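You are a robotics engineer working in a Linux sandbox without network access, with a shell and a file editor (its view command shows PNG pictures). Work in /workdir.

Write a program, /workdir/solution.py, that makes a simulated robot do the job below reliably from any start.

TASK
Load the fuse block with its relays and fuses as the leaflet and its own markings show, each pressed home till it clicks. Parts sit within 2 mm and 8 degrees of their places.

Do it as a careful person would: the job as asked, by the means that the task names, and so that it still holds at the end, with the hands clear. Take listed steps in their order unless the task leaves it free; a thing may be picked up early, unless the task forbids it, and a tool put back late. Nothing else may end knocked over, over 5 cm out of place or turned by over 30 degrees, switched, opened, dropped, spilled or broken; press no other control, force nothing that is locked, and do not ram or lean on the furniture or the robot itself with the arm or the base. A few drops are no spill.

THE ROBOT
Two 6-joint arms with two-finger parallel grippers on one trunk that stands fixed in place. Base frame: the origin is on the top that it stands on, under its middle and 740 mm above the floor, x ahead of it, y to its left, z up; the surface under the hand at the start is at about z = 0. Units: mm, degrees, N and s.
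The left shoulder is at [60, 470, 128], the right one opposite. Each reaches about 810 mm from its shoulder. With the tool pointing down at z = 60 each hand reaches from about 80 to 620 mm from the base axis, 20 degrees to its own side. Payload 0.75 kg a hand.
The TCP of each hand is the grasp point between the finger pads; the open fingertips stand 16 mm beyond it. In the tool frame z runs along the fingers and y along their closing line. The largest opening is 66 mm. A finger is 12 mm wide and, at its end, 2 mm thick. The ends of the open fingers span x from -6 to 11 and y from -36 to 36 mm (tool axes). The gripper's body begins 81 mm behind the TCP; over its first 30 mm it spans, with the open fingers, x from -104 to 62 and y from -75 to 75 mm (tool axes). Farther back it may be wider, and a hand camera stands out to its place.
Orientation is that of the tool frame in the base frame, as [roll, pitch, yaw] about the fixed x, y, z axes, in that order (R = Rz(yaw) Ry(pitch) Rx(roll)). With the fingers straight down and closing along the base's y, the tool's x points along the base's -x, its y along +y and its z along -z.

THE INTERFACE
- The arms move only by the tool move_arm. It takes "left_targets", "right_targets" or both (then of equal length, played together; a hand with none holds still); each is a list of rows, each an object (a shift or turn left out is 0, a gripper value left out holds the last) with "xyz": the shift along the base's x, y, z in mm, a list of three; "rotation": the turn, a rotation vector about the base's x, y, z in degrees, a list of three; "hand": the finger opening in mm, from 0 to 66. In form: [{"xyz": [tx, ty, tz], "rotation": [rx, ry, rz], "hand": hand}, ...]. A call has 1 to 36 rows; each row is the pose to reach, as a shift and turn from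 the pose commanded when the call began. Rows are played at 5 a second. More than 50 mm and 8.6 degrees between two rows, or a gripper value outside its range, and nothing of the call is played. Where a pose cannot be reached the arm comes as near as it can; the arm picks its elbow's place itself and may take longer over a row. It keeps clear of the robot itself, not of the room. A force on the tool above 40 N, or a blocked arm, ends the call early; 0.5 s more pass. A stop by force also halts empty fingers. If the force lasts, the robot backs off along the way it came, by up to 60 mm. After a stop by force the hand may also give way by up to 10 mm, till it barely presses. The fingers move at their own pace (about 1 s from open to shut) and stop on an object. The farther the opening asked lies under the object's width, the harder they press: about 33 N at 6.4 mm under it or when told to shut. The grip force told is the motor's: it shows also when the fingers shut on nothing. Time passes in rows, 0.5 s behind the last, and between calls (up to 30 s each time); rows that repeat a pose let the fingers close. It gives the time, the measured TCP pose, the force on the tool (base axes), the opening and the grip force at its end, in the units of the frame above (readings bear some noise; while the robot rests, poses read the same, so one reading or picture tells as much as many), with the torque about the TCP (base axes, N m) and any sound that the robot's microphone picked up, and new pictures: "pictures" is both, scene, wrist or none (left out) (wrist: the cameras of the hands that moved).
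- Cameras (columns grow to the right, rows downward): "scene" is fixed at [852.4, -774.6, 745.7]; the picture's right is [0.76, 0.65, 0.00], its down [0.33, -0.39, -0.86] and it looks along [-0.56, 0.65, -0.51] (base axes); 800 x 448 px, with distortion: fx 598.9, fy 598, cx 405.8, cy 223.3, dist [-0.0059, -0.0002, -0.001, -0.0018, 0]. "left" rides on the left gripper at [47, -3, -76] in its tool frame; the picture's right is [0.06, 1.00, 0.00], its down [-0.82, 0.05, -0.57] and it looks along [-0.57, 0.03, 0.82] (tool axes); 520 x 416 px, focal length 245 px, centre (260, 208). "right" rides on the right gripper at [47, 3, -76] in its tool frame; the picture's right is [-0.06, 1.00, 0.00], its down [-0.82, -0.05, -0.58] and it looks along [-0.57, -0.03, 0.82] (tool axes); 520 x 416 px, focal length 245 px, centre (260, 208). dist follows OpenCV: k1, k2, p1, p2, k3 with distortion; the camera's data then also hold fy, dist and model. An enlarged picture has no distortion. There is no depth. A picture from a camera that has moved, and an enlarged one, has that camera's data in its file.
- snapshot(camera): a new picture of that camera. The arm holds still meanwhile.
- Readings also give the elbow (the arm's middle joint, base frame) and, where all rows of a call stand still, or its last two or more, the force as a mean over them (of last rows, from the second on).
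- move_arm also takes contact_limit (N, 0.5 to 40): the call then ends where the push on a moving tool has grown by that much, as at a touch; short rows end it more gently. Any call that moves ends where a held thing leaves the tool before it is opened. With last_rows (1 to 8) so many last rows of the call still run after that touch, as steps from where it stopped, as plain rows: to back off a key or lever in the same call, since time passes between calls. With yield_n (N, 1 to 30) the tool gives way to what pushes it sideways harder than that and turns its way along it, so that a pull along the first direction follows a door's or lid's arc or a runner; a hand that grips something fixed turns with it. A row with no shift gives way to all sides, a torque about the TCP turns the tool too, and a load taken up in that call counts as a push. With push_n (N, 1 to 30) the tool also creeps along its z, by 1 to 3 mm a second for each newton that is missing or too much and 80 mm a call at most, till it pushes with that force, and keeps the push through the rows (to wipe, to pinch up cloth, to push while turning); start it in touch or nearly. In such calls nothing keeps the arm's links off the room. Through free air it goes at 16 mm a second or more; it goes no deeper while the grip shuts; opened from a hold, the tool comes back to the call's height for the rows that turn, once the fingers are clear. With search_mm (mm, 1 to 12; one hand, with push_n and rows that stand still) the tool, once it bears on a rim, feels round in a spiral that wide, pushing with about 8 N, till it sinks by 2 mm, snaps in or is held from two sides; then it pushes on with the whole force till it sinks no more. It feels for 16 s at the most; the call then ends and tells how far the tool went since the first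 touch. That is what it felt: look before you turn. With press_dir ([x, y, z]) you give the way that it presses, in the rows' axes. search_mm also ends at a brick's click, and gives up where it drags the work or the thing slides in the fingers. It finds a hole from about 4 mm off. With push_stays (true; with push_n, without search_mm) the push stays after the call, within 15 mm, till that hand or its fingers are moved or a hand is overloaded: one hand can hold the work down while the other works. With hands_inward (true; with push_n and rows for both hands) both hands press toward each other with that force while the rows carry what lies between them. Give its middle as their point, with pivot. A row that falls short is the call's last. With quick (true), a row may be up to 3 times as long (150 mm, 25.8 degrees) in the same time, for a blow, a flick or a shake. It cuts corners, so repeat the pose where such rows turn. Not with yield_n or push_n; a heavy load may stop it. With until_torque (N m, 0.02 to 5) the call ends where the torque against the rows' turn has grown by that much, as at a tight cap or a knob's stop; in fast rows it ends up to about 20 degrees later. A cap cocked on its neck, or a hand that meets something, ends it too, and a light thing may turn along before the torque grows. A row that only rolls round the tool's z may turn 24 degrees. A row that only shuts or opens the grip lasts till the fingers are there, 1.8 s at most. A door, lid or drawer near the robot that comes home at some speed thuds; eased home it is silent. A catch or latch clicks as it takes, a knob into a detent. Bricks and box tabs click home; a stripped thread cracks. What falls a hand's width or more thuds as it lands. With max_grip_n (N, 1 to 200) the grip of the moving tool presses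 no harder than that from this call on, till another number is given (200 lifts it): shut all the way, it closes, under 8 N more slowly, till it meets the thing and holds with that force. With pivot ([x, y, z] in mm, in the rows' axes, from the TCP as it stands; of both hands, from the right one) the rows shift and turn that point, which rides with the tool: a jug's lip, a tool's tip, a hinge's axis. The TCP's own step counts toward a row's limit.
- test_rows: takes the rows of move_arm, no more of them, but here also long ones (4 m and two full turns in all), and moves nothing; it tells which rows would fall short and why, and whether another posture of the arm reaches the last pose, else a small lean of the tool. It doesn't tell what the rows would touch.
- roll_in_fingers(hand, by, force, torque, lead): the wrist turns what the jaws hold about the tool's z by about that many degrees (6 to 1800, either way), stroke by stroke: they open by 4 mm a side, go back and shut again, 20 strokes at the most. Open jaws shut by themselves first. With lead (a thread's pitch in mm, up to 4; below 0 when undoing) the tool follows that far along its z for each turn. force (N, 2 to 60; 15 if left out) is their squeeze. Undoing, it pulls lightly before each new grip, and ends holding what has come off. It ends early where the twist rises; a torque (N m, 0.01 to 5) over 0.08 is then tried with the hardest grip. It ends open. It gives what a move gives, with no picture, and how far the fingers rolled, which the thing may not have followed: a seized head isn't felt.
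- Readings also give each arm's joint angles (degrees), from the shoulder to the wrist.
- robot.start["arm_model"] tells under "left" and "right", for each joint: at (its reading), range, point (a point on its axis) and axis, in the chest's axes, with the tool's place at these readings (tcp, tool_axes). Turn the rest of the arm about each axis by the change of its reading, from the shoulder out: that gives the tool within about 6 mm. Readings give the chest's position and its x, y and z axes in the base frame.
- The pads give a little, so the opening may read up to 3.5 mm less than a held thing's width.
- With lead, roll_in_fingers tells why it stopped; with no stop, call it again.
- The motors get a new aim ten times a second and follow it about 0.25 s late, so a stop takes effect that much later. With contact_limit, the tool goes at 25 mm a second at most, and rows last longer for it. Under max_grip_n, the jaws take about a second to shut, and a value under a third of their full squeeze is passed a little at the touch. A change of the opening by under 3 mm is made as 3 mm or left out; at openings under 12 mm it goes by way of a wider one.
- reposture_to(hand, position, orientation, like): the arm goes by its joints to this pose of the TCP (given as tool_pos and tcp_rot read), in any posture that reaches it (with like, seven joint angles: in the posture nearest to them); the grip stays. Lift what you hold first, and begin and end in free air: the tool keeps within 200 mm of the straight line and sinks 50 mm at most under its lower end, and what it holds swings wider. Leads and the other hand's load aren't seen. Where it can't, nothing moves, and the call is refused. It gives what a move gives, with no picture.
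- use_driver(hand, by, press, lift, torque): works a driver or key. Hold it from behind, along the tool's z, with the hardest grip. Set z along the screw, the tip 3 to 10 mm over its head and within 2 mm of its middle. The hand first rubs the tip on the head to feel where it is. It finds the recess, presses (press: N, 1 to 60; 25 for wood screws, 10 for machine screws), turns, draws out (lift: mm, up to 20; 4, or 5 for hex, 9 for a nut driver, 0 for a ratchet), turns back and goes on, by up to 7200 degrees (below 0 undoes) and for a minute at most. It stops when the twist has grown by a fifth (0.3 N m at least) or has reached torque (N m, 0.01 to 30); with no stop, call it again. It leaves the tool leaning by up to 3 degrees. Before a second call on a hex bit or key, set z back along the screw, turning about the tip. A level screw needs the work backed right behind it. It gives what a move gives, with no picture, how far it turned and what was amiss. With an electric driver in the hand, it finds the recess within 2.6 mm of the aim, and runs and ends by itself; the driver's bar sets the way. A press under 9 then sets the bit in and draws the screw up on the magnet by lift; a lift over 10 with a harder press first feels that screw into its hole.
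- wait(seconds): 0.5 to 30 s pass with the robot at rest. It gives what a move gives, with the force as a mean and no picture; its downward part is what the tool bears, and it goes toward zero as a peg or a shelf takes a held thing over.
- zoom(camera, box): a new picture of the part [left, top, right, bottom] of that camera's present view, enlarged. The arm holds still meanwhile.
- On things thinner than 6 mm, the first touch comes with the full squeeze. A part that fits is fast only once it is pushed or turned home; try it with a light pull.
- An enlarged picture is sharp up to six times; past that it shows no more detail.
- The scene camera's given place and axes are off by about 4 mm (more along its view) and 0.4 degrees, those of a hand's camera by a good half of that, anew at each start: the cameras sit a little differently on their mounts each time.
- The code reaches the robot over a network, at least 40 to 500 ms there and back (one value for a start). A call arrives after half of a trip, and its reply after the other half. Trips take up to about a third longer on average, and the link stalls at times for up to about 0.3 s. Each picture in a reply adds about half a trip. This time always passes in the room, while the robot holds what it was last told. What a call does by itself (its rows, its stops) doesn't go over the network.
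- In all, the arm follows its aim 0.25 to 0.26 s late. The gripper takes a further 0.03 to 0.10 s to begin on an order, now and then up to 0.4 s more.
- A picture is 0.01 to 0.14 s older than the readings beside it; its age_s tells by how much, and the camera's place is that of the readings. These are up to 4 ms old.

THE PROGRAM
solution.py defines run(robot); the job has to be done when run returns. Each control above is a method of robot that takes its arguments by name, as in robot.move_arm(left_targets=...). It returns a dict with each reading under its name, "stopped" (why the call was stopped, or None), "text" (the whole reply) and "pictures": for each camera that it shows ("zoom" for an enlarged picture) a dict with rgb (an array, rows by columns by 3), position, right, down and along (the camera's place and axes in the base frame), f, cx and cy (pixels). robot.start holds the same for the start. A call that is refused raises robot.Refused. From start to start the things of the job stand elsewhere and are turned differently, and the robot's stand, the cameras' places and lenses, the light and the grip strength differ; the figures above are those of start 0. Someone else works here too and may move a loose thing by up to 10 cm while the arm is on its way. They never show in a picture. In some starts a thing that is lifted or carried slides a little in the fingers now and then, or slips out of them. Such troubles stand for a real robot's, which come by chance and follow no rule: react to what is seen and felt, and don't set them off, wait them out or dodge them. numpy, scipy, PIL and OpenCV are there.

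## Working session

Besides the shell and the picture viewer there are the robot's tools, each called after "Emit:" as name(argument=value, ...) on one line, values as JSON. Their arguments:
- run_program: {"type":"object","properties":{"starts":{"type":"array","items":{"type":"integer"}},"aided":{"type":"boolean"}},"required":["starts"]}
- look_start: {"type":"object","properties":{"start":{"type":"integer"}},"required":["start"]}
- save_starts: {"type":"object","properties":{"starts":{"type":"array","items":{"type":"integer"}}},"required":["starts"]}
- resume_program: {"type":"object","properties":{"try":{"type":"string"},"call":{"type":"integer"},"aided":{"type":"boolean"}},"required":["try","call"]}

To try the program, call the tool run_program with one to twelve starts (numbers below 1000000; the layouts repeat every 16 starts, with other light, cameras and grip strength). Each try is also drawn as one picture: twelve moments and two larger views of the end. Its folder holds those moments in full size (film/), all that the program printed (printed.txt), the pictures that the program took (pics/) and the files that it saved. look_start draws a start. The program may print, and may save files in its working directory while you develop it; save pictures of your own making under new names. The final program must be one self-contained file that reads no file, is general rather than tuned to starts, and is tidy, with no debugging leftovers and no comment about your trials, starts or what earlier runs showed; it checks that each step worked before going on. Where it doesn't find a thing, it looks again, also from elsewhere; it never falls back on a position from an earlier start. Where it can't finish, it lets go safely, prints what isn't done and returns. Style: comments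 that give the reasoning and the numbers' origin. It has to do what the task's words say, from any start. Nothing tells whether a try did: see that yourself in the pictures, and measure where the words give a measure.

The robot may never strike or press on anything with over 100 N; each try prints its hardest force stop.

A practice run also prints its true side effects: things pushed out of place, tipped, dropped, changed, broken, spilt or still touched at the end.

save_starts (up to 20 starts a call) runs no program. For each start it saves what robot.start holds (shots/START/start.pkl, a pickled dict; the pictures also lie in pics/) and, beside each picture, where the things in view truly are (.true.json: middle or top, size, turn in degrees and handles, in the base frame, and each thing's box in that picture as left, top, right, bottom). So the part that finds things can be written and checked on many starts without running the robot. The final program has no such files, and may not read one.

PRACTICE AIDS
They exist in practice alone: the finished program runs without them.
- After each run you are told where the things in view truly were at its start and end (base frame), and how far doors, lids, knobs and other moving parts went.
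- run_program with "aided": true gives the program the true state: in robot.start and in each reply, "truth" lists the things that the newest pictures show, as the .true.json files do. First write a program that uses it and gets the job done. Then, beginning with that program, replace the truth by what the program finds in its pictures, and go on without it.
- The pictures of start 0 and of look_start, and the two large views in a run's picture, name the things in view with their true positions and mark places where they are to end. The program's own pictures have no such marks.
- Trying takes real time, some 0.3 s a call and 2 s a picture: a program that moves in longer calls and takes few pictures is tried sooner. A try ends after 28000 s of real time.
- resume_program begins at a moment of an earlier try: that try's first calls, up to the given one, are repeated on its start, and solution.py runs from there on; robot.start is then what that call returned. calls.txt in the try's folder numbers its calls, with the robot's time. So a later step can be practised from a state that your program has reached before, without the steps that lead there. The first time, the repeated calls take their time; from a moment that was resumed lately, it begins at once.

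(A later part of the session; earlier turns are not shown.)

View /workdir/tmp/a.png

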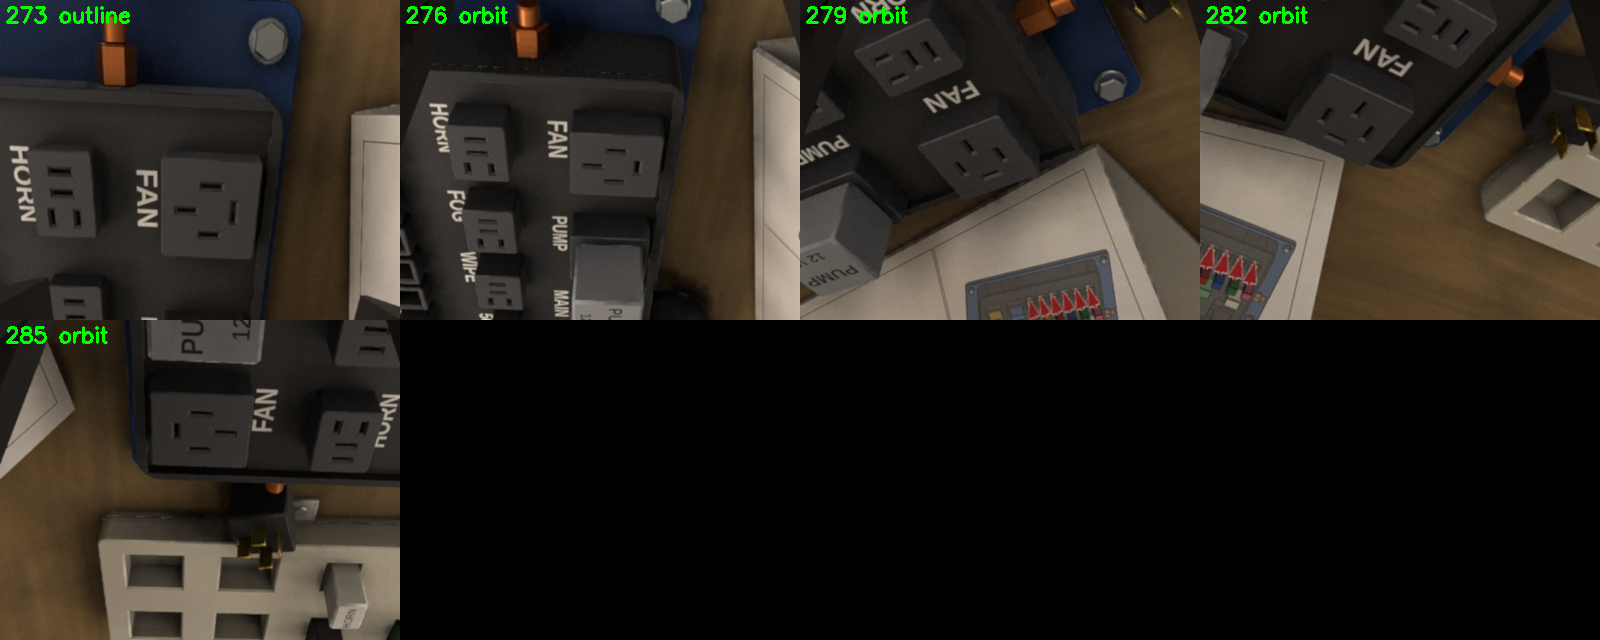

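```bash
cd /workdir && wc -l src/*.py && cat build.py && cat tmp/sub.py && cat src/c_arm.py
```

```text
  246 src/a_model.py
  317 src/b_vision.py
  302 src/c_arm.py
  208 src/d_plan.py
  289 src/e_find.py
  349 src/f_job.py
   24 src/z_debug.py
 1735 total
import sys,glob,re
src=''.join(open(f).read() for f in sorted(glob.glob('src/[a-y]_*.py')))
if 'final' in sys.argv:
    src=''.join(l for l in src.splitlines(True) if not l.rstrip().endswith('#D'))
else: src+=open('src/z_debug.py').read()
for extra in sys.argv[1:]:
    if extra.endswith('.py'): src+=open(extra).read()
compile(src,'solution.py','exec'); open('solution.py','w').write(src); print(len(src.splitlines()),'lines')
def sub(f,a,b):
    f='src/'+f; s=open(f).read(); assert s.count(a)==1,(f,a,s.count(a)); open(f,'w').write(s.replace(a,b))
# ---------------------------------------------------------------------- the arms

JOINTS = [0, 1, 3, 4, 5, 6]  # the third of the seven readings is no joint
TIP = 16  # the fingertips stand so far beyond the TCP
STRETCH = 598  # wrist to shoulder: 606 is a straight elbow, where nothing can be steered
# Friction and weight stop each joint short of its aim: by about the first row when it has been
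# turning back, by the second when forward.  Each move improves these figures.
LAGS = np.radians([[-.2, -2.4, -.85, -.2, -.2, -.15], [.2, 0, 0, .2, .2, .15]])
STIFFNESS = np.array([200, 220, 350, 65, 85, 70]) * 1000.  # N mm for each radian that a joint is off its aim


class Listening:
    """The robot, with an ear for a click in any of its replies."""

    def __init__(self, robot):
        self.robot, self.start, self.Refused = robot, robot.start, robot.Refused
        self.clicked = False  # since this was last cleared

    def __getattr__(self, control):
        def call(**arguments):
            reply = getattr(self.robot, control)(**arguments)
            self.clicked |= any(line.startswith('heard') and ('snap' in line or 'click' in line)
                                for line in reply['text'].split('\n'))
            return reply
        return call


class Arm:
    """One arm, steered by its true pose, which it learns from its pictures of the block."""

    def __init__(self, robot, side):
        self.robot, self.side = robot, side
        start = robot.start
        model = start['arm_model'][side]
        chest = pose(Rot.from_matrix(np.array(start['chest axes']).T).as_matrix(), start['chest position'])
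        self.zero = np.radians(model['at'])[JOINTS]
        self.limits = np.radians(model['range'])[JOINTS]
        self.points = apply(chest, np.array(model['point'])[JOINTS])
        self.axes = np.array(model['axis'])[JOINTS] @ chest[:3, :3].T
        self.axes /= np.linalg.norm(self.axes, axis=1)[:, None]
        self.home = chest @ pose(Rot.from_matrix(np.array(model['tool_axes']).T).as_matrix(), model['tcp'])
        self.wrist = apply(inv(self.home), self.points[4])
        self.block = np.eye(4)  # the block's pose in the base frame, once it is found
        self.sightings, self.weights, self.misplaced = [], None, np.zeros(6)
        self.read(start)
        self.aim = None  # the joint angles last commanded
        self.halted = False  # whether the last call was stopped or fell short
        self.shut = False  # whether the fingers were last told to shut
        self.lags, self.sense = LAGS.copy(), np.ones(6, int)
        self.mount = inv(self.forward(self.q)[0]) @ View(start['pictures'][side]).given
        self.off_centre = []  # how far along the closing line the camera has seen held parts
        # It rests beside its own shoulder and above what stands there, a 200 mm can at the most.
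        self.rest = self.inverse(shift(260, 370 * np.sign(self.points[1][1]), 260) @ turn('y', 180), self.q)

    def forward(self, q):
        """The tool's pose at these joint angles, and its Jacobian."""
        T, points, axes = inv(self.block), [], []
        for point, axis, angle in zip(self.points, self.axes, q - self.zero):
            points.append(apply(T, point))
            axes.append(T[:3, :3] @ axis)
            R = cv2.Rodrigues(axis * angle)[0]
            T = T @ pose(R, point - R @ point)
        T = T @ self.home
        return T, np.vstack([np.cross(axes, T[:3, 3] - np.array(points)).T, np.transpose(axes)])

    def inverse(self, goal, q):
        q, weight = np.array(q, float), np.array([1, 1, 1, 200, 200, 200])  # the hand is 200 long
        for _ in range(60):
            T, J = self.forward(q)
            miss = difference(goal, T) * weight
            if abs(miss).max() < 1e-3:
                break
            J = J * weight[:, None]
            step = np.linalg.solve(J.T @ J + np.eye(6), J.T @ miss)
            q = np.clip(q + step * min(1, .3 / (abs(step).max() + 1e-12)), *self.limits.T)
        return q

    def read(self, reply):
        key = self.side + '_'
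        T = pose(Rot.from_euler('xyz', reply[key + 'tcp_rot'], degrees=True).as_matrix(), reply[key + 'tool_pos'])
        self.q = self.inverse(inv(self.block) @ T, np.radians(reply[key + 'joint angles'])[JOINTS])
        self.gap = reply[key + 'finger_gap']
        self.force = self.block[:3, :3].T @ reply[key + 'ft_force']

    # The true joint angles differ from those read by fixed offsets (1 degree near the shoulder, up
    # to 5 in the wrist), by a part that changes with the posture, and by the 10 mm or so that the
    # scene camera misplaced the block.  A Gaussian process over the sightings holds all three.

    @staticmethod
    def covariance(qa, qb):
        near = np.exp(-((qa[:, None] - qb) ** 2).sum(2) / (2 * .45 ** 2))
        return np.kron(1 + .1 * near, np.diag(np.radians([1, 1, 1.3, 2.5, 2, 3]) ** 2))

    def learn(self, camera):
        """Takes in where the camera truly is now.  The newest sighting is matched exactly."""
        earlier, spread = self.sightings[-39:], np.array([8, 8, 2, 0, 0, 0])
        for _ in range(3):  # the errors are too large for one linear step
            offset = self.offset(self.q)
            T, J = self.forward(self.q + offset)
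            self.sightings = earlier + [(self.q, J, difference(camera @ inv(self.mount), T) + J @ offset + self.misplaced)]
            qs, Js, errors = map(np.array, zip(*self.sightings))
            J, S = block_diag(*Js), np.tile(np.diag(spread), (len(qs), 1))
            noise = np.diag([np.radians(.3) ** 2] * 6 * len(earlier) + [1e-9] * 6)
            weights = np.linalg.solve(J @ (self.covariance(qs, qs) + noise) @ J.T + S @ S.T, errors.ravel())
            misplaced = spread * (S.T @ weights)
            self.block = self.block @ shift(*(self.misplaced - misplaced)[:3])
            self.misplaced, self.weights = misplaced, (qs, J.T @ weights)

    def offset(self, q):
        if self.weights is None:
            return np.zeros(6)
        qs, weights = self.weights
        return self.covariance(q[None], qs) @ weights

    def tool(self):
        return self.forward(self.q + self.offset(self.q))[0]

    def camera(self):
        return self.tool() @ self.mount

    def centred(self, T):
        """The tool pose that has T midway between the fingers: the camera sits up to 5 mm aside on its mount."""
        return T @ shift(0, -np.median(self.off_centre or [0]), 0)

    def joints(self, T, near):
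        """The readings at which the tool truly has the pose T."""
        true = q = self.inverse(T, near)
        for _ in range(3):
            q = true - self.offset(q)
        return q

    def shoulder(self):
        return apply(inv(self.block), self.points[1])

    def stretch(self, T):
        return np.linalg.norm(apply(T, self.wrist) - self.shoulder())

    def within_reach(self, T):
        """T, drawn level toward the shoulder as far as the arm's length asks."""
        way = apply(T, self.wrist) - self.shoulder()
        level = np.hypot(*way[:2])
        over = max(0, level - np.sqrt(max(STRETCH ** 2 - way[2] ** 2, 0)))
        return shift(*(-way[:2] * over / level), 0) @ T

    def posture(self, T):
        """The joint angles for T with the wrist well bent and no joint near its stop; None if there are none."""
        for roll in (0, -2, 2):
            q = self.inverse(T, np.r_[self.zero[:5], roll])
            if abs(self.forward(q)[0] - T).max() < .01 and (abs(q[:, None] - self.limits) > .1).all():
                return q if q[4] > .3 and abs(q[3]) < 1.6 else None
        return None

    def down(self, tilt):
        """Fingers down and closing along v, the camera on the shoulder's side; the tilt leans
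        the hand toward the shoulder, which lengthens the reach."""
        return turn('z', 0 if self.shoulder()[0] > 0 else 180) @ turn('x', 180) @ turn('y', -tilt)

    def anchor(self):
        """Aims where the tool is.  Rows count from the last aim, which a push or a stop, of either arm,
        shifts by up to 35 mm without telling where; only reposture_to takes a pose outright."""
        T, like = self.block @ self.forward(self.q)[0], np.insert(np.degrees(self.q), 2, 0)
        self.aim = self.q.copy()
        try:
            self.read(self.robot.reposture_to(hand=self.side, position=T[:3, 3].tolist(), like=like.tolist(),
                                              orientation=Rot.from_matrix(T[:3, :3]).as_euler('xyz', degrees=True).tolist()))
        except self.robot.Refused:
            log('  anchor refused', sys.exc_info()[1])  #D
            pass  # at the edge of its reach the robot has put its aim near the tool by itself

    def rows(self, path):
        origin = self.block @ self.forward(self.aim)[0]
        return [{'xyz': (T[:3, 3] - origin[:3, 3]).tolist(),
                 'rotation': np.degrees(to_twist(T @ inv(origin))[3:]).tolist()} for T in path]

    def play(self, aims, hand=None, **options):
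        """Sends joint aims as rows, under the limits of 50 mm and 8.6 degrees; 21 rows are less than half a turn."""
        path = [self.block @ self.forward(self.aim)[0]]
        for q in aims:
            path += between(path[-1], self.block @ self.forward(q)[0], 48, 8.4)
        for first in range(1, len(path), 21):
            rows = self.rows(path[first:first + 21])
            if hand is not None:
                rows[0]['hand'], self.shut = float(hand), hand == 0
            reply = self.robot.move_arm(**{self.side + '_targets': rows}, **options)
            self.read(reply)
            remark(self, reply)  #D
            self.halted = bool(reply['stopped']) or 'out of reach' in reply['text']
            if self.halted:
                self.anchor()
                if 'left the tool' in (reply['stopped'] or ''):
                    raise Trouble('it slipped out of the fingers')
                return
            self.aim = self.inverse(inv(self.block) @ path[first:first + 21][-1], self.q)

    def leverage(self, q):
        """The shoulder's lag grows with the level distance of the wrist, which is 470 mm for LAGS."""
        level = np.hypot(*(apply(self.forward(q)[0], self.wrist) - self.shoulder())[:2])
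        return np.array([1, level / 470, 1, 1, 1, 1])

    def lead(self, q):
        return self.lags[self.sense, range(6)] * self.leverage(q)

    def move(self, *poses, step=30, **options):
        """Goes straight through the poses, step mm to a row.  Ends within 1 to 3 mm of the last."""
        aims, q, here = [], self.q, self.tool()
        for T in map(self.within_reach, poses):
            turned = np.zeros(6)  # how far each joint has gone in its present sense
            for i, on_the_way in enumerate(between(here, T, step, 6)):
                goal = self.joints(on_the_way, q)
                self.sense = np.where(abs(goal - q) > 3e-4, goal > q, self.sense)
                turned = np.where(turned * (goal - q) > 0, turned, 0) + goal - q
                if i == 0:
                    aims.append(q + self.lead(q))  # takes up the lags first, or the path would bend
                aims.append(goal + self.lead(goal))
                q = goal
            here = T
        self.play(aims + aims[-1:], **options)
        miss = np.linalg.norm((self.tool() - here)[:3, 3])
        keep(kind='move', miss=(self.tool() - here)[:3, 3], lags=self.lags.copy(), side=self.side, step=step, halted=self.halted, goal=q, q=self.q, aim=self.aim, sense=self.sense.copy(), turned=turned, lev=self.leverage(q)[1], options=options)  #D
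        if miss > 5: log('  move miss', (self.tool() - here)[:3, 3], np.degrees(q - self.q), self.sense)  #D
        if self.halted:
            return
        self.halted = miss > 14  # friction alone leaves 11 at the most
        if not self.halted:
            # More than half a degree at once comes from touching something, not from friction.
            short = np.clip(q - self.q, -.009, .009) * (abs(turned) > .003)
            self.lags[self.sense, range(6)] += .5 * short / self.leverage(q)
            self.lags = np.clip(self.lags, LAGS - .008 - .6 * abs(LAGS), LAGS + .008 + .6 * abs(LAGS))
        if miss > 8:
            self.anchor()  # a blocked arm's aim is shifted too

    def rise(self, height):
        for extra in range(0, 50, 10):  # stretched out, the arm falls short
            if self.tool()[2, 3] > height - 6:
                return
            self.move(at_height(self.tool(), height + extra))
        raise Trouble(f'the {self.side} hand is caught')

    def aloft(self, T):
        """T, raised so that the hand is over all on the bench however the wrist is turned."""
        height = 220 + np.linalg.norm(self.wrist) - (T[2, :3] @ self.wrist)
        return self.within_reach(at_height(T, max(T[2, 3], height)))

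    def swing(self, posture):
        """Rises and turns each joint evenly to these angles; a straight way could run into a joint's stop."""
        self.move(self.aloft(self.tool()))
        self.play(np.linspace(self.q, posture, int(abs(posture - self.q).max() / .1) + 2)[1:])

    def park(self):
        if abs(self.q - self.rest).max() > .1:
            self.swing(self.rest)

    def clear_of_robot(self, hand, spare):
        """Whether these points of the hand keep off the arm's own foot and the trunk, which by test_rows take
        105 and 60 mm round their axes, and pass in front of the camera's pole that stands on the trunk."""
        hand, foot, trunk = apply(self.block, hand), self.points[1], (0, 0)
        return not ((apart(hand, foot) < 105 + spare) & (hand[:, 2] < 90)
                    | (apart(hand, trunk) < 60) & (hand[:, 2] < 50)
                    | (apart(hand, foot) > apart(trunk, foot) - 45) & (hand[:, 0] < 5 + 2 * spare)).any()

    def meets_robot(self, T):
        """Whether the arm would meet the robot's body on its way down to T, or 6 mm nearer to its foot."""
        inward = (self.shoulder() - T[:3, 3]) * [1, 1, 0]
        poses = at_height(self.tool(), 200), at_height(T, 200), T, shift(*6 * inward / np.linalg.norm(inward)) @ T
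        path = [self.block @ self.forward(self.joints(self.within_reach(P), q))[0]
                for P, q in zip(poses, [self.q] + 3 * [self.posture(T)])]
        reply = self.robot.test_rows(**{self.side + '_targets': self.rows(path)})
        if 'short' in reply['text']: log('  test', reply['text'][:300].replace('\n', ' '))  #D
        return "robot's body" in reply['text']

    def fingers(self, opening, newtons=200):
        self.play([self.aim] * 3, hand=opening, max_grip_n=newtons)

    def holds(self):
        return self.shut and self.gap > 4

    def push_down(self, newtons, rows=1, **options):
        self.play([self.aim] * rows, push_n=newtons, press_dir=[0, 0, -1], **options)
        if not self.halted:
            self.anchor()

    def press(self, T):
        """Presses down from the pose T, ever harder, till it clicks; a fit takes up to 25 N, and the robot
        stops at 40.  Each joint is aimed past its place by what it will give under that force.  Merely
        aiming lower would tilt the hand by 5 degrees and add a quarter sideways, which jams the blades."""
        q = self.joints(T, self.q)
        give = -self.forward(q + self.offset(q))[1][2] / STIFFNESS
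        for newtons in (8, 14, 19, 23, 27, 30, 33):
            self.play([q + newtons * give] * 4)
            log('  press', newtons, self.force, self.tool()[:3, 3] - T[:3, 3], angle(T, self.tool()))  #D
            if self.robot.clicked or self.halted or self.force[2] > 34:
                break
        self.play([self.q] * 2)

    def look(self, point=None, radius=None):
        """A picture from the hand's camera; with a point, enlarged round it."""
        if point is None:
            return View(self.robot.snapshot(camera=self.side)['pictures'][self.side])
        box = View(self.robot.start['pictures'][self.side]).box(inv(self.camera()), point, radius)
        return View(self.robot.zoom(camera=self.side, box=box)['pictures']['zoom'])
```

```bash
cd /workdir && cat src/d_plan.py
```

```text
# ---------------------------------------------------------------------- planning

# The gripper's body in the tool's frame: the camera's arm, the fingers' rail and the camera's front edge.
BODY = np.array([(x, y, z) for x in np.linspace(-104, 62, 9) for y in (-35, -12, 12, 35) for z in (-81, -111)]
                + [(x, y, -81) for x in (-35, -12, 12, 35) for y in (-75, -55, 55, 75)]
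                + [(65, y, -63) for y in (-22, 0, 22)])
PAD = np.array([(x, 0, z) for x in np.arange(-5.5, 6) for z in np.arange(-3.5, TIP)])  # a point to each square mm
# The tool's turns in a part's frame, each with its tilt off the part's axis: with the fingers on two
# opposite sides of the part, or on its two ends, for one that lies along a wall.
GRIPS = ([(tilt, turn('z', roll) @ turn('x', 180) @ turn('y', -tilt))
          for roll in (0, 180, 90, 270) for tilt in range(-180, 180, 2)]
         + [(90, turn('z', roll) @ turn('x', end)) for roll in range(0, 360, 10) for end in (90, -90)])
SPOTS = np.array([(u, v, 0.) for v in (-165, -235) for u in range(-360, 361, 60)]  # bare bench: before the block
                 + [(u, v, 0.) for u in (-460, -400, 400, 460) for v in range(-60, 181, 60)])  # and beyond the trays

# grip: the tool's pose in the part's frame.  goal: the part's pose afterwards; None to tumble it.
Transfer = namedtuple('Transfer', 'arm grip opening goal')


def finger_points(*gaps):
    """The fingers' outline in the tool's frame: 12 mm wide, 2 mm thick at the end, then thicker."""
    return np.array([(x, side * (gap / 2 + out), TIP - back) for gap in gaps for x in (-6, 6) for side in (-1, 1)
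                     for back in (0, 4, 8, 16, 24, 32) for out in (0, 2 + .3 * back)])


def lean(T):
    """How far the fingers are from pointing straight down, in degrees."""
    return np.degrees(np.arccos(np.clip(-T[2, 2], -1, 1)))


class Bench:
    """What stands where, and which grips that leaves room for."""

    def __init__(self, arms):
        self.arms = arms
        self.loose = {}  # for each socket, its part's pose, while it is known and in no hand
        self.unread = set()  # the sockets whose parts were last found by their outline alone
        self.colours = {part: COLOURS[part.colour] for part in PARTS}  # until they are seen in this light
        self.pockets = []  # (kind, pose) of the pockets in which parts were found
        self.done = set()
        self.failed = []  # (arm, tool pose) of the grips that did not work
        self.leaflet = LEAFLET
        self.spare = 15  # kept between the robot and a hand at a lying part, whose place is 10 mm uncertain

    def note(self, part, T, colour):
        """Takes in a part that was read in a tray, unless one is known to be there; pockets are 40 apart."""
        socket = next((s for s in SOCKETS if s.part == part and s not in self.done and s not in self.loose), None)
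        if socket is None or any(np.hypot(*(T - other)[:2, 3]) < 22 for other in self.loose.values()):
            return
        self.forget(T)
        self.loose[socket], self.colours[part] = T, colour
        self.pockets.append((part.kind, T))

    def forget(self, pocket):
        self.pockets = [(kind, P) for kind, P in self.pockets if np.hypot(*(P - pocket)[:2, 3]) > 22]

    def parts(self):
        return [*((s.part, seat(s)) for s in self.done), *((s.part, T) for s, T in self.loose.items())]

    def tops(self, points, margin=0):
        """The height of what stands under each point."""
        spans = [corners(part.kind, T) for part, T in self.parts()]
        B = np.array([*FIXTURES, *((0, self.leaflet + back + 200, 340, 200, 20 + 2 * back) for back in range(0, 140, 10)),
                      *((*P.mean(0)[:2], *np.ptp(P, axis=0)[:2] / 2, P[:, 2].max()) for P in spans)])
        return ((abs(np.array(points)[:, None, :2] - B[:, :2]) < B[:, 2:4] + margin).all(2) * B[:, 4]).max(1)

    def floor(self, point, margin=0):
        """The height of what a part at this point lies on; none lies on the leaflet."""
        return self.tops([point], margin)[0] if point[1] + margin < self.leaflet else 0

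    def room(self, T, points, margin):
        P = apply(T, points)
        return (P[:, 2] - self.tops(P, margin)).min()

    def allows(self, arm, T, spare=20, opening=66):
        """Whether the arm can come down to the tool pose T, the last 25 mm straight."""
        return (max(arm.stretch(T), arm.stretch(shift(0, 0, 25) @ T)) < STRETCH - 6
                and arm.clear_of_robot(apply(T, np.vstack([BODY, finger_points(opening)])), spare)
                and self.room(T, BODY, 8) > 3
                and all(arm.posture(P) is not None for P in (T, arm.within_reach(at_height(T, max(T[2, 3], 130))))))

    def rested(self, kind, T, eye):
        """A lying part's pose, slid along the line of sight, where it is 8 mm uncertain, onto what is under it."""
        P, sight = corners(kind, T), T[:3, 3] - eye
        gap = P[:, 2].min() - self.floor(P.mean(0))
        return shift(*sight * -gap / sight[2]) @ T if abs(gap) < 8 and not standing(T) else T

    def fit_grip(self, kind, R, ends):
        """The deepest grip with the turn R that suits the part's poses at both ends, and the fingers' opening."""
        width = abs(R[:3, 1]) @ kind.size
        depths = [width / 2] if abs(R[2, 1]) > .5 else kind.body * np.array([.5, .25, .75, .1, .9])
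        if any(map(standing, ends)):
            # The fingers cross the part's axis half way down the grip, so that a push does not turn it.
            depth = (kind.stored - TRAY_TOP - 4.5 - 6 * np.sin(np.radians(lean(R)))) / 2
            depths = [depth] if all(map(standing, ends)) else [depth, depth + 3, depth + 6]
        for opening in (min(width + 20, 66), width + 12, width + 7):
            found, fingers = [], finger_points(width, opening)
            for depth in depths:
                grip = shift(0, 0, -depth) @ R @ shift(0, 0, 10 - TIP)
                # A standing part leaves the fingertips 4.5 mm to spare; beside a lying one they all but touch.
                lack = max(((4.5 if standing(T) else 1) - self.room(T @ grip, fingers, 1)) / -(T @ grip)[2, 2] for T in ends)
                grip = grip @ shift(0, 0, -max(lack, 0))
                # A finger that leans sideways may still cross a neighbour, and would hook it in its hollow.
                free = all(self.room(T @ grip, fingers, 1 + 12 * abs((T @ grip)[2, 1])) > 0 for T in ends)
                inside = abs(apply(grip, PAD) + [0, 0, kind.body / 2]) < np.array([*kind.size[:2], kind.body]) / 2
                found.append((inside.all(1).sum() * free, grip))
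            area, grip = max(found, key=lambda f: f[0])
            if area > 45:  # a third of the usual grip still holds a few grams
                return grip, opening
        return None, None

    def transfers(self, kind, source, goal, inserting=False):
        """The ways to bring a part from source to goal with one grip, the most upright first."""
        ends, ranked = [T for T in (source, goal) if T is not None], []
        for tilt, R in GRIPS:
            steepest = max(lean(T @ R) for T in ends)
            for arm in self.arms if steepest < 56 else ():
                # At a socket the camera is on the shoulder's side, whence it sees the deck and the part's top.
                if inserting and not (-22 < tilt and angle(R, arm.down(tilt)) < 1):
                    continue
                blind = not -110 < tilt <= 50  # the camera does not see the part's top
                if goal is None:  # leaning back now, the hand can tumble it farther
                    cost = steepest + abs(20 - np.degrees(np.arcsin((source @ R)[2, 0]))) * 2
                elif blind and standing(goal):
                    continue
                else:
                    cost = steepest ** 2 / 30 + 8 * (arm.shoulder()[0] * source[0, 3] < 0) + 40 * blind
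                stretch = max(arm.stretch(T @ R) for T in ends)
                if stretch > STRETCH + 30:
                    continue
                cost += max(stretch - 555, 0) ** 2 / 100  # over its last 40 mm the arm is ever harder to steer
                for other, T in self.failed:  # neither that grip again, nor soon one with its closing line
                    if np.linalg.norm((T - source)[:3, 3]) < 40:
                        cost += 30 * (other is arm and angle(T, source @ R) < 7) + 15 * (abs(T[:, 1] @ source @ R[:, 1]) > .9)
                ranked.append((cost, arm, R))
        for _, arm, R in sorted(ranked, key=lambda r: r[0]):
            grip, opening = self.fit_grip(kind, R, ends)
            if opening and all(self.allows(arm, T @ grip, 0 if standing(source) else self.spare, opening) for T in ends):
                yield Transfer(arm, grip, opening, goal)

    def direct(self, socket, source):
        return self.transfers(socket.part.kind, source, seat(socket), inserting=True)

    def empty_pockets(self, kind):
        """The poses in which a part of this kind could be stood in a pocket, the right way round first."""
        empty = [P for k, P in self.pockets
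                 if k == kind and all(np.hypot(*(P - T)[:2, 3]) > 30 for T in self.loose.values())]
        turns = (0, 90, 270, 180) if kind.size[0] == kind.size[1] else (0, 180)
        return [P @ turn('z', yaw) for yaw in turns for P in empty]

    def bare_spots(self, point, distance=0):
        """Places on the bench where a hand has room all round; first those so far from the point."""
        spots = [p for p, ahead in zip(SPOTS, apply(self.arms[0].block, SPOTS))
                 if ahead[0] > 110 and apart(ahead, (0, 0)) > 200 and self.tops([p], 40)[0] == 0
                 and all(apart(p, arm.shoulder()) > 230 for arm in self.arms)]
        return sorted(spots, key=lambda p: abs(apart(p, point) - distance))

    def lying_poses(self, kind, source):
        """Poses on the bare bench to which a part can be carried, on the side on which it lies now."""
        sides = sorted(ON_ITS_SIDES, key=lambda R: -R[2, :3] @ source[2, :3])[:1 if abs(source[2, 2]) < .7 else 4]
        return [at_height(shift(*p) @ turn('z', yaw) @ R @ shift(0, 0, kind.body / 2), abs(R[2, :3]) @ kind.size / 2)
                for p in self.bare_spots(source[:3, 3]) for R in sides for yaw in range(0, 360, 45)]

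    def routes(self, socket, source):
        """The first moves by which a part can come to its socket, those of the shortest routes first."""
        kind = socket.part.kind
        self.leaflet = max(LEAFLET, corners(kind, source)[:, 1].max() + 20)  # it does not stand where the part lies
        if socket in self.unread:  # its blades may be at either end
            yield from self.transfers(kind._replace(size=(*kind.size[:2], 2 * kind.size[2] - kind.body)), source, None)
            return
        if source[2, 2] > .75:
            yield from self.direct(socket, source)
        pockets = [P for P in self.empty_pockets(kind) if not standing(source) or angle(P, source) > 45
                   or np.linalg.norm((P - source)[:3, 3]) > 15]
        leans = [next((lean(way.grip) for way in self.direct(socket, P)), 90) for P in pockets]
        if min(leans, default=90) == 90:  # the socket itself is blocked
            return
        by_pocket = (way for i in np.argsort(leans, kind='stable') for way in self.transfers(kind, source, pockets[i]))
        by_bench = self.by_bench(kind, source, pockets)
        # To stand a lying part up the hand leans by 45 degrees, which takes the open bench.
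        crowded = not standing(source) and self.tops([middle_of(kind, source)], 35)[0] > 0
        for ways in (by_bench, by_pocket) if crowded else (by_pocket, by_bench):
            yield from ways

    def by_bench(self, kind, source, pockets):
        for lying in self.lying_poses(kind, source) if any(self.transfers(kind, source, None)) else ():
            if any(self.transfers(kind, source, lying)) and any(any(self.transfers(kind, lying, P)) for P in pockets):
                yield from self.transfers(kind, source, lying)

    def next_of(self, waiting, arm):
        """Which of these sockets to load now: one whose part leaves room for the others.  The arm at work
        goes on if it can, with its farthest socket, so that its camera hangs over empty ones."""
        def first_way(socket):
            source = self.loose.pop(socket)
            way = next(self.direct(socket, source), None)
            self.loose[socket] = source
            return way

        ways = {s: first_way(s) for s in waiting if s in self.loose}
        ready = sorted((s for s in ways if ways[s]),
                       key=lambda s: (ways[s].arm is not arm, s.u * np.sign(ways[s].arm.shoulder()[0])))
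        for socket in ready:
            self.done.add(socket)
            harmless = all(first_way(other) for other in ready if other != socket)
            self.done.remove(socket)
            if harmless:
                return socket
        return (ready or waiting)[0]
```

```bash
cd /workdir && cat src/e_find.py
```

```text
# ------------------------------------------------------ getting about and finding

CLEAR = 88  # all that hangs from a hand travels at this height, 15 over the seated relays
GOOD_FACE = .75  # the right word explains over 0.85 of the contrast
GOOD_OUTLINE = .62  # a lying part correlates by 0.9, one with its blades up by 0.7, other patches by under 0.6


class Scout:
    """Moves the arms over the bench and finds out where things are."""

    def __init__(self, robot):
        self.robot = robot
        self.arms = [Arm(robot, 'left'), Arm(robot, 'right')]
        self.arm = None  # the one that is at work
        self.bench = Bench(self.arms)

    def use(self, arm):
        """Only one arm works at a time, so that they cannot meet.  With None, both rest."""
        if arm is not self.arm:
            if self.arm is not None:
                self.arm.park()
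            self.arm = arm
            if arm is not None:
                arm.anchor()

    def travel(self, T, hand=None):
        """Goes over everything to T, or to above it."""
        arm = self.arm
        hanging = 38 if arm.holds() else TIP  # a held relay's blades end 38 mm under the TCP
        height = CLEAR + max(hanging, *(-(BODY @ P[2, :3]).min() for P in (arm.tool(), T)))
        arm.rise(height)
        posture = arm.posture(T)
        if posture is not None and (abs(posture - arm.q).max() > 1.75 or angle(arm.tool(), T) > 75):
            arm.swing(arm.inverse(arm.aloft(T), posture))
            arm.move(arm.aloft(T), at_height(T, max(T[2, 3], height)), hand=hand)
        else:
            here = arm.tool()
            arm.move(at_height(here, max(here[2, 3], height)), at_height(T, max(T[2, 3], height)), hand=hand)

    def overlook(self, point, distance, arms=None):
        """Brings the point into the upper third of a hand's picture, which the fingers leave free.
        Tells whether an arm gets there."""
        for arm in arms or sorted(self.arms, key=lambda arm: np.linalg.norm(arm.shoulder() - point)):
            sight = apply(arm.mount, np.array([0, -.41, .91]) * distance)
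            for tilt in (*range(0, 61, 5), -10, -20, -30):
                T = shift(*point) @ arm.down(tilt) @ shift(*-sight)
                if self.bench.allows(arm, at_height(T, max(T[2, 3], CLEAR + TIP))):
                    self.use(arm)
                    self.travel(T, hand=66)
                    return True
        return False

    # ---- the block

    def sight_block(self, camera, off_degrees):
        """The block's pose in the base frame, if this camera shows it.  Its axes may be so far off."""
        whole = View(self.robot.snapshot(camera=camera)['pictures'][camera])
        middle, eye = (250, 0), shift(*whole.given[:3, 3])  # the middle of the bench that both arms reach

        def enlarged(point, radius):
            box = whole.box(inv(whole.given), point, radius)
            return View(self.robot.zoom(camera=camera, box=box)['pictures']['zoom'])

        for guess in search_block(enlarged((*middle, DECK), 260), middle, 280):
            view = enlarged(apply(guess, DECK_MIDDLE), 130)
            T, letters = fit_deck(view, rough_deck(view, inv(view.given) @ guess), 10, off_degrees)
            log('confirm', camera, letters)  #D
            if letters >= 12:  # a wrong guess gets next to none of the 45
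                block = view.given @ T
                levelling = pose(aligned(block, 2)[:3, :3] @ block[:3, :3].T)  # any slant is the camera's
                return at_height(eye @ levelling @ inv(eye) @ block, 0)
        return None

    def lookouts(self):
        """Takes each hand to a few places high over the bench, first that of the arm nearer the scene camera."""
        eye = self.robot.start['pictures']['scene']['position']
        for arm in sorted(self.arms, key=lambda arm: apart(arm.shoulder(), eye)):
            self.use(arm)
            side = np.sign(arm.shoulder()[1])
            for x, y in ((170, 100), (300, 80), (200, -20), (330, 400)):
                arm.move(shift(x, y * side, 245) @ turn('z', 90 * side) @ turn('x', 180), hand=66)
                yield arm

    def find_block(self):
        """The block's pose in the base frame.  The scene camera tells it best, but an arm may stand in its way."""
        sightings = chain([self.sight_block('scene', 1)],
                          (self.sight_block('scene', 1) for _ in self.lookouts()),
                          (self.sight_block(arm.side, 4) for arm in self.lookouts()))
        for block in sightings:
            if block is not None:
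                return block
        raise Trouble('the fuse block was not found')

    def see_block(self, rough=False):
        """Corrects the arm's idea of its pose by a picture of the deck, and tells whether it could."""
        arm = self.arm
        view, T = arm.look(), inv(arm.camera())
        aside = [T @ shift(u, v, 0) for u in (-10, 0, 10) for v in (-10, 0, 10) if u or v]
        # Guesses, and how many letters have to agree; from a guess that lies aside, two may do so by chance.
        rounds = [([rough_deck(view, T)], 10)] if rough else [([T], 2), (aside, 3)]
        off = (15, 4) if rough else (3, .7)
        for guesses, least in rounds:
            T, letters = max((fit_deck(view, guess, *off) for guess in guesses), key=lambda fit: fit[1])
            if letters >= least:
                old = arm.tool()  #D
                arm.learn(inv(T))
                log('  deck', letters, (arm.tool() - old)[:3, 3], np.degrees(to_twist(arm.tool() @ inv(old))[3:]), least)  #D
                return True
        log('  no deck', letters)  #D
        return False

    def calibrate(self, arm):
        """Two good views of the deck, from two postures."""
        side, good = np.sign(arm.shoulder()[0]), 0
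        for u, v, distance in ((50, -15, 210), (80, -15, 170), (20, -30, 200), (60, -45, 190), (90, 0, 220), (0, 0, 180)):
            good += self.overlook((side * u, v, DECK), distance, [arm]) and self.see_block(rough=True)
            if good == 2:
                return
        raise Trouble(f'the {arm.side} camera could not read the block')

    # ---- the parts

    def survey(self, tray):
        """Reads the parts that stand in a tray, half of it to a picture."""
        if not self.overlook((*tray, 38), 190):
            return
        found = []
        for middle in np.add(tray, [(0, -55), (0, 55)]):
            found += spot_parts(self.arm.look((*middle, 38), 70), inv(self.arm.camera()), middle, (70, 75))
        for _, part, T, colour in sorted(found, key=lambda f: -f[0]):
            known = len(self.bench.loose)  #D
            self.bench.note(part, T, colour)
            if len(self.bench.loose) > known: log('stock', name(part), T[:3, 3], colour)  #D

    def measure(self, part, T, reach, slant=1.):
        """A part's pose, from a close picture of where it should be; None if it isn't there."""
        view, camera = self.arm.look(T[:3, 3], 16 + reach), self.arm.camera()
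        # Its turn about the upright is open by 5 degrees, its slant by the given figure.
        spread = np.r_[8, 8, 8, np.maximum(5 * abs(T[2, :3]), slant)]
        seen, share = read_face(view, match_face(view, [inv(camera) @ T], part, reach, reach / 2), part, spread)
        log('  part', round(share, 2), (camera @ seen)[:3, 3], np.degrees(to_twist(camera @ seen)[3:]))  #D
        keep(kind='face', part=name(part), view=view, seen=seen, camera=camera, share=share, guess=T)  #D
        return camera @ seen if share > GOOD_FACE else None

    def look_for(self, part, *where):
        """A picture in which the parts that are accounted for have lost their colours, and its T."""
        view, T, known = self.arm.look(*where), inv(self.arm.camera()), self.bench.parts()
        view.raw = view.rgb  #D
        if dull(part) or part.colour == 'yellow':  # the brass in the cartridges' sockets would mislead
            known += [(s.part, at_height(seat(s), CARTRIDGE.mouth)) for s in SOCKETS if s.part.kind == CARTRIDGE]
        for other, P in known:
            view.paint_out(T, corners(other.kind, P, 3))
        return view, T

    def scan(self, part, middle):
        """Points near middle at which the part may lie, by its colour, as (score, point)."""
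        if not self.overlook(middle, 240):
            return []
        view, T = self.look_for(part)
        keep(kind='scan', part=name(part), view=view, camera=self.arm.camera(), middle=middle, parts=[(name(p), P) for p, P in self.bench.parts()])  #D
        # Its middle is about 10 mm over what it lies on: the bench, a tray or the deck.
        spots = [spot for z in (10, 30, 50)
                 for spot in spot_colour(view, T, part.kind.size[1], self.bench.colours[part], (*middle[:2], z))]
        if dull(part):  # on a tray only its blades stand out, and half as much as a body would
            spots += [(2 * score, p) for score, p in spot_colour(view, T, 4, COLOURS['brass'], (*middle[:2], 30))]
        return [(score, p) for score, p in spots if abs(self.bench.floor(p, -4) + 10 - p[2]) < 12]

    def outline(self, part, point):
        """How well a patch near the point has the part's colour and outline, and a pose that fits it."""
        if not self.overlook(point, 170):
            return 0, None
        view, T = self.look_for(part, point, 50)
        for _ in range(2):  # what it lies on is known only once its place is
            floor = (*point[:2], self.bench.floor(point))
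            score, P = match_outline(view, T, part.kind, self.bench.colours[part], floor, dull(part) and floor[2] > 10)
            point = middle_of(part.kind, P)
        log('  outline', round(score, 2), point, np.degrees(to_twist(P)[3:]))  #D
        keep(kind='outline', part=name(part), view=view, camera=self.arm.camera(), P=P, score=score, colour=self.bench.colours[part])  #D
        return score, P

    def read_at(self, part, point, reach, expected):
        """The part's pose if its lettering shows within reach of the point.  Tried are the expected poses, the
        level ones, and leaning ones that face the camera within 30 degrees, as they do from one side or other."""
        view, camera = self.arm.look(point, reach + 22), self.arm.camera()
        frontal = pose(Rot.align_vectors([camera[:3, 3] - point], [(0, 0, 1)])[0].as_matrix())
        leans = [frontal] + [frontal @ turn('z', side) @ turn('x', 30) for side in range(0, 360, 60)]
        turns = [R for yaw in (turn('z', yaw) for yaw in range(0, 360, 8))
                 for R in (yaw, *(yaw @ side for side in ON_ITS_SIDES), *(leaning @ yaw for leaning in leans))]
        poses = [inv(camera) @ T for T in expected + [shift(*point) @ R @ shift(0, 0, part.kind.body / 2) for R in turns]]
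        matches = match_face(view, [T for T in poses if facing(T) > .25], part, reach, 5 + reach / 3)
        # The same word, or one much like it, also stands on the deck and on other parts.
        words = np.array([(u, v, DECK, 6) for _, u, v in LABELS]
                         + [(*apply(P, (0, other.lift, 0)), 14) for other, P in self.bench.parts()])
        pixels, radii = view.project(inv(camera), words[:, :3]), words[:, 3]
        matches = [(score, T) for score, T in matches
                   if (apart(pixels, view.project(T, (0, part.lift, 0))) > radii * view.f / T[2, 3]).all()]
        seen, share = read_face(view, matches, part, (10, 10, 10, 8, 8, 8))
        log('  read at', point, round(share, 2), (camera @ seen)[:3, 3], np.degrees(to_twist(camera @ seen)[3:]))  #D
        keep(kind='orbit', part=name(part), view=view, seen=seen, camera=camera, share=share, point=point)  #D
        return camera @ seen if share > .82 else None

    def viewpoints(self, point):
        """Takes a camera to six sides of the point in turn, as far as the arms reach."""
        unseen = list(range(0, 360, 60))
        for arm in sorted(self.arms, key=lambda arm: arm is not self.arm):
            views = []
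            for yaw in unseen:
                # From 90 mm aside the point shows between the open fingers.
                T = at_height(shift(*point) @ turn('z', yaw) @ shift(90, 0, 0) @ turn('x', 180), CLEAR + TIP)
                if self.bench.allows(arm, T) and self.bench.room(T, finger_points(66), 10) > 10:
                    views.append((arm.posture(T)[5], yaw, T))
            for _, yaw, T in sorted(views, key=lambda v: v[0]):
                self.use(arm)
                self.travel(T, hand=66)
                unseen.remove(yaw)
                if apart(point, DECK_MIDDLE) < 200:
                    self.see_block(rough=True)
                yield arm.camera()[:3, 3]

    def walk_round(self, part, point, reach):
        """The part's pose if it can be read near the point from any side."""
        sightings = []
        for eye in self.viewpoints(point):
            found = self.read_at(part, point, reach, sightings)
            if found is not None:
                # One picture leaves open which way a leaning top is tipped; a second from elsewhere tells.
                both = [self.bench.rested(part.kind, settled(P), eye) for P in (found, twin(found, eye))]
                sure = [P for P in both if any(angle(P, other) < 15 for other in sightings)]
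                sightings = sorted(sure or sightings + both, key=lambda P: not level(P))
                if sure:
                    break
        return sightings[0] if sightings else None

    def examine(self, socket, point, reach):
        """Notes the pose of the socket's part if it is near the point."""
        part = socket.part
        score, shape = self.outline(part, point)
        if score > GOOD_OUTLINE:
            point = middle_of(part.kind, shape)
        found = self.walk_round(part, point, reach)
        if found is not None:
            # With the wrist rolled round, the camera is up to 10 mm off; the view from above is truer.
            better = (point - middle_of(part.kind, found)) * (score > .8)
            self.bench.loose[socket] = shift(*better[:2], 0) @ found if np.hypot(*better[:2]) < 16 else found
            log('  FOUND', better[:2], self.bench.loose[socket][:3, 3], np.degrees(to_twist(found)[3:]))  #D
        elif score > GOOD_OUTLINE:
            self.bench.loose[socket] = shape
            self.bench.unread.add(socket)

    def check_lean(self, socket):
        """A part that fell back into its pocket may lean there by 20 degrees, yet pass for upright from above."""
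        upright = self.bench.loose.pop(socket)
        found = self.walk_round(socket.part, middle_of(socket.part.kind, upright), 14)
        if found is None or angle(found, upright) > 45:
            found = upright
        log('  lean', to_twist(inv(upright) @ found) * [1, 1, 1, 57, 57, 57])  #D
        self.bench.loose[socket] = shift(*(upright - found)[:2, 3], 0) @ found

    def search_by_colour(self, socket, middles):
        """Follows up the six likeliest patches that show round these points."""
        tried = []
        for _, point in sorted((spot for p in middles for spot in self.scan(socket.part, p)), key=lambda s: -s[0]):
            if socket not in self.bench.loose and len(tried) < 6 and all(apart(point, p) > 20 for p in tried):
                log('  spot', _, point)  #D
                tried.append(point)
                self.examine(socket, point, 14)

    def search(self, socket, hint):
        """Finds the socket's part: in a tray, round the hint where it was lost, then all over the bench."""
        bench = self.bench
        log('SEARCH', name(socket.part), hint)  #D
        bench.unread.discard(socket)
        for tray in TRAYS:
            if socket not in bench.loose and (hint is None or apart(hint, tray) < 160):
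                self.survey(tray)
        if socket in bench.loose:
            return self.check_lean(socket)
        # On a tray a white part shows by its lettering alone, and so does a black one on the block.
        if socket not in bench.loose and hint is not None and bench.floor(hint, 15) > 0:
            self.examine(socket, np.r_[hint[:2], min(bench.floor(hint, 15), CUBE.mouth) + 12], 32)
        # A picture covers 110 mm along u and 400 along v, and a part may bounce by 160.
        if socket not in bench.loose and hint is not None:
            self.search_by_colour(socket, np.r_[hint[:2], 10] + [(-110, 0, 0), (0, 50, 0), (0, -50, 0), (110, 0, 0)])
        if socket not in bench.loose:
            self.search_by_colour(socket, [(u, v, 10) for v in (0, -200) for u in range(-440, 441, 110)])
        if socket not in bench.loose:
            raise Trouble('it was not found')
```

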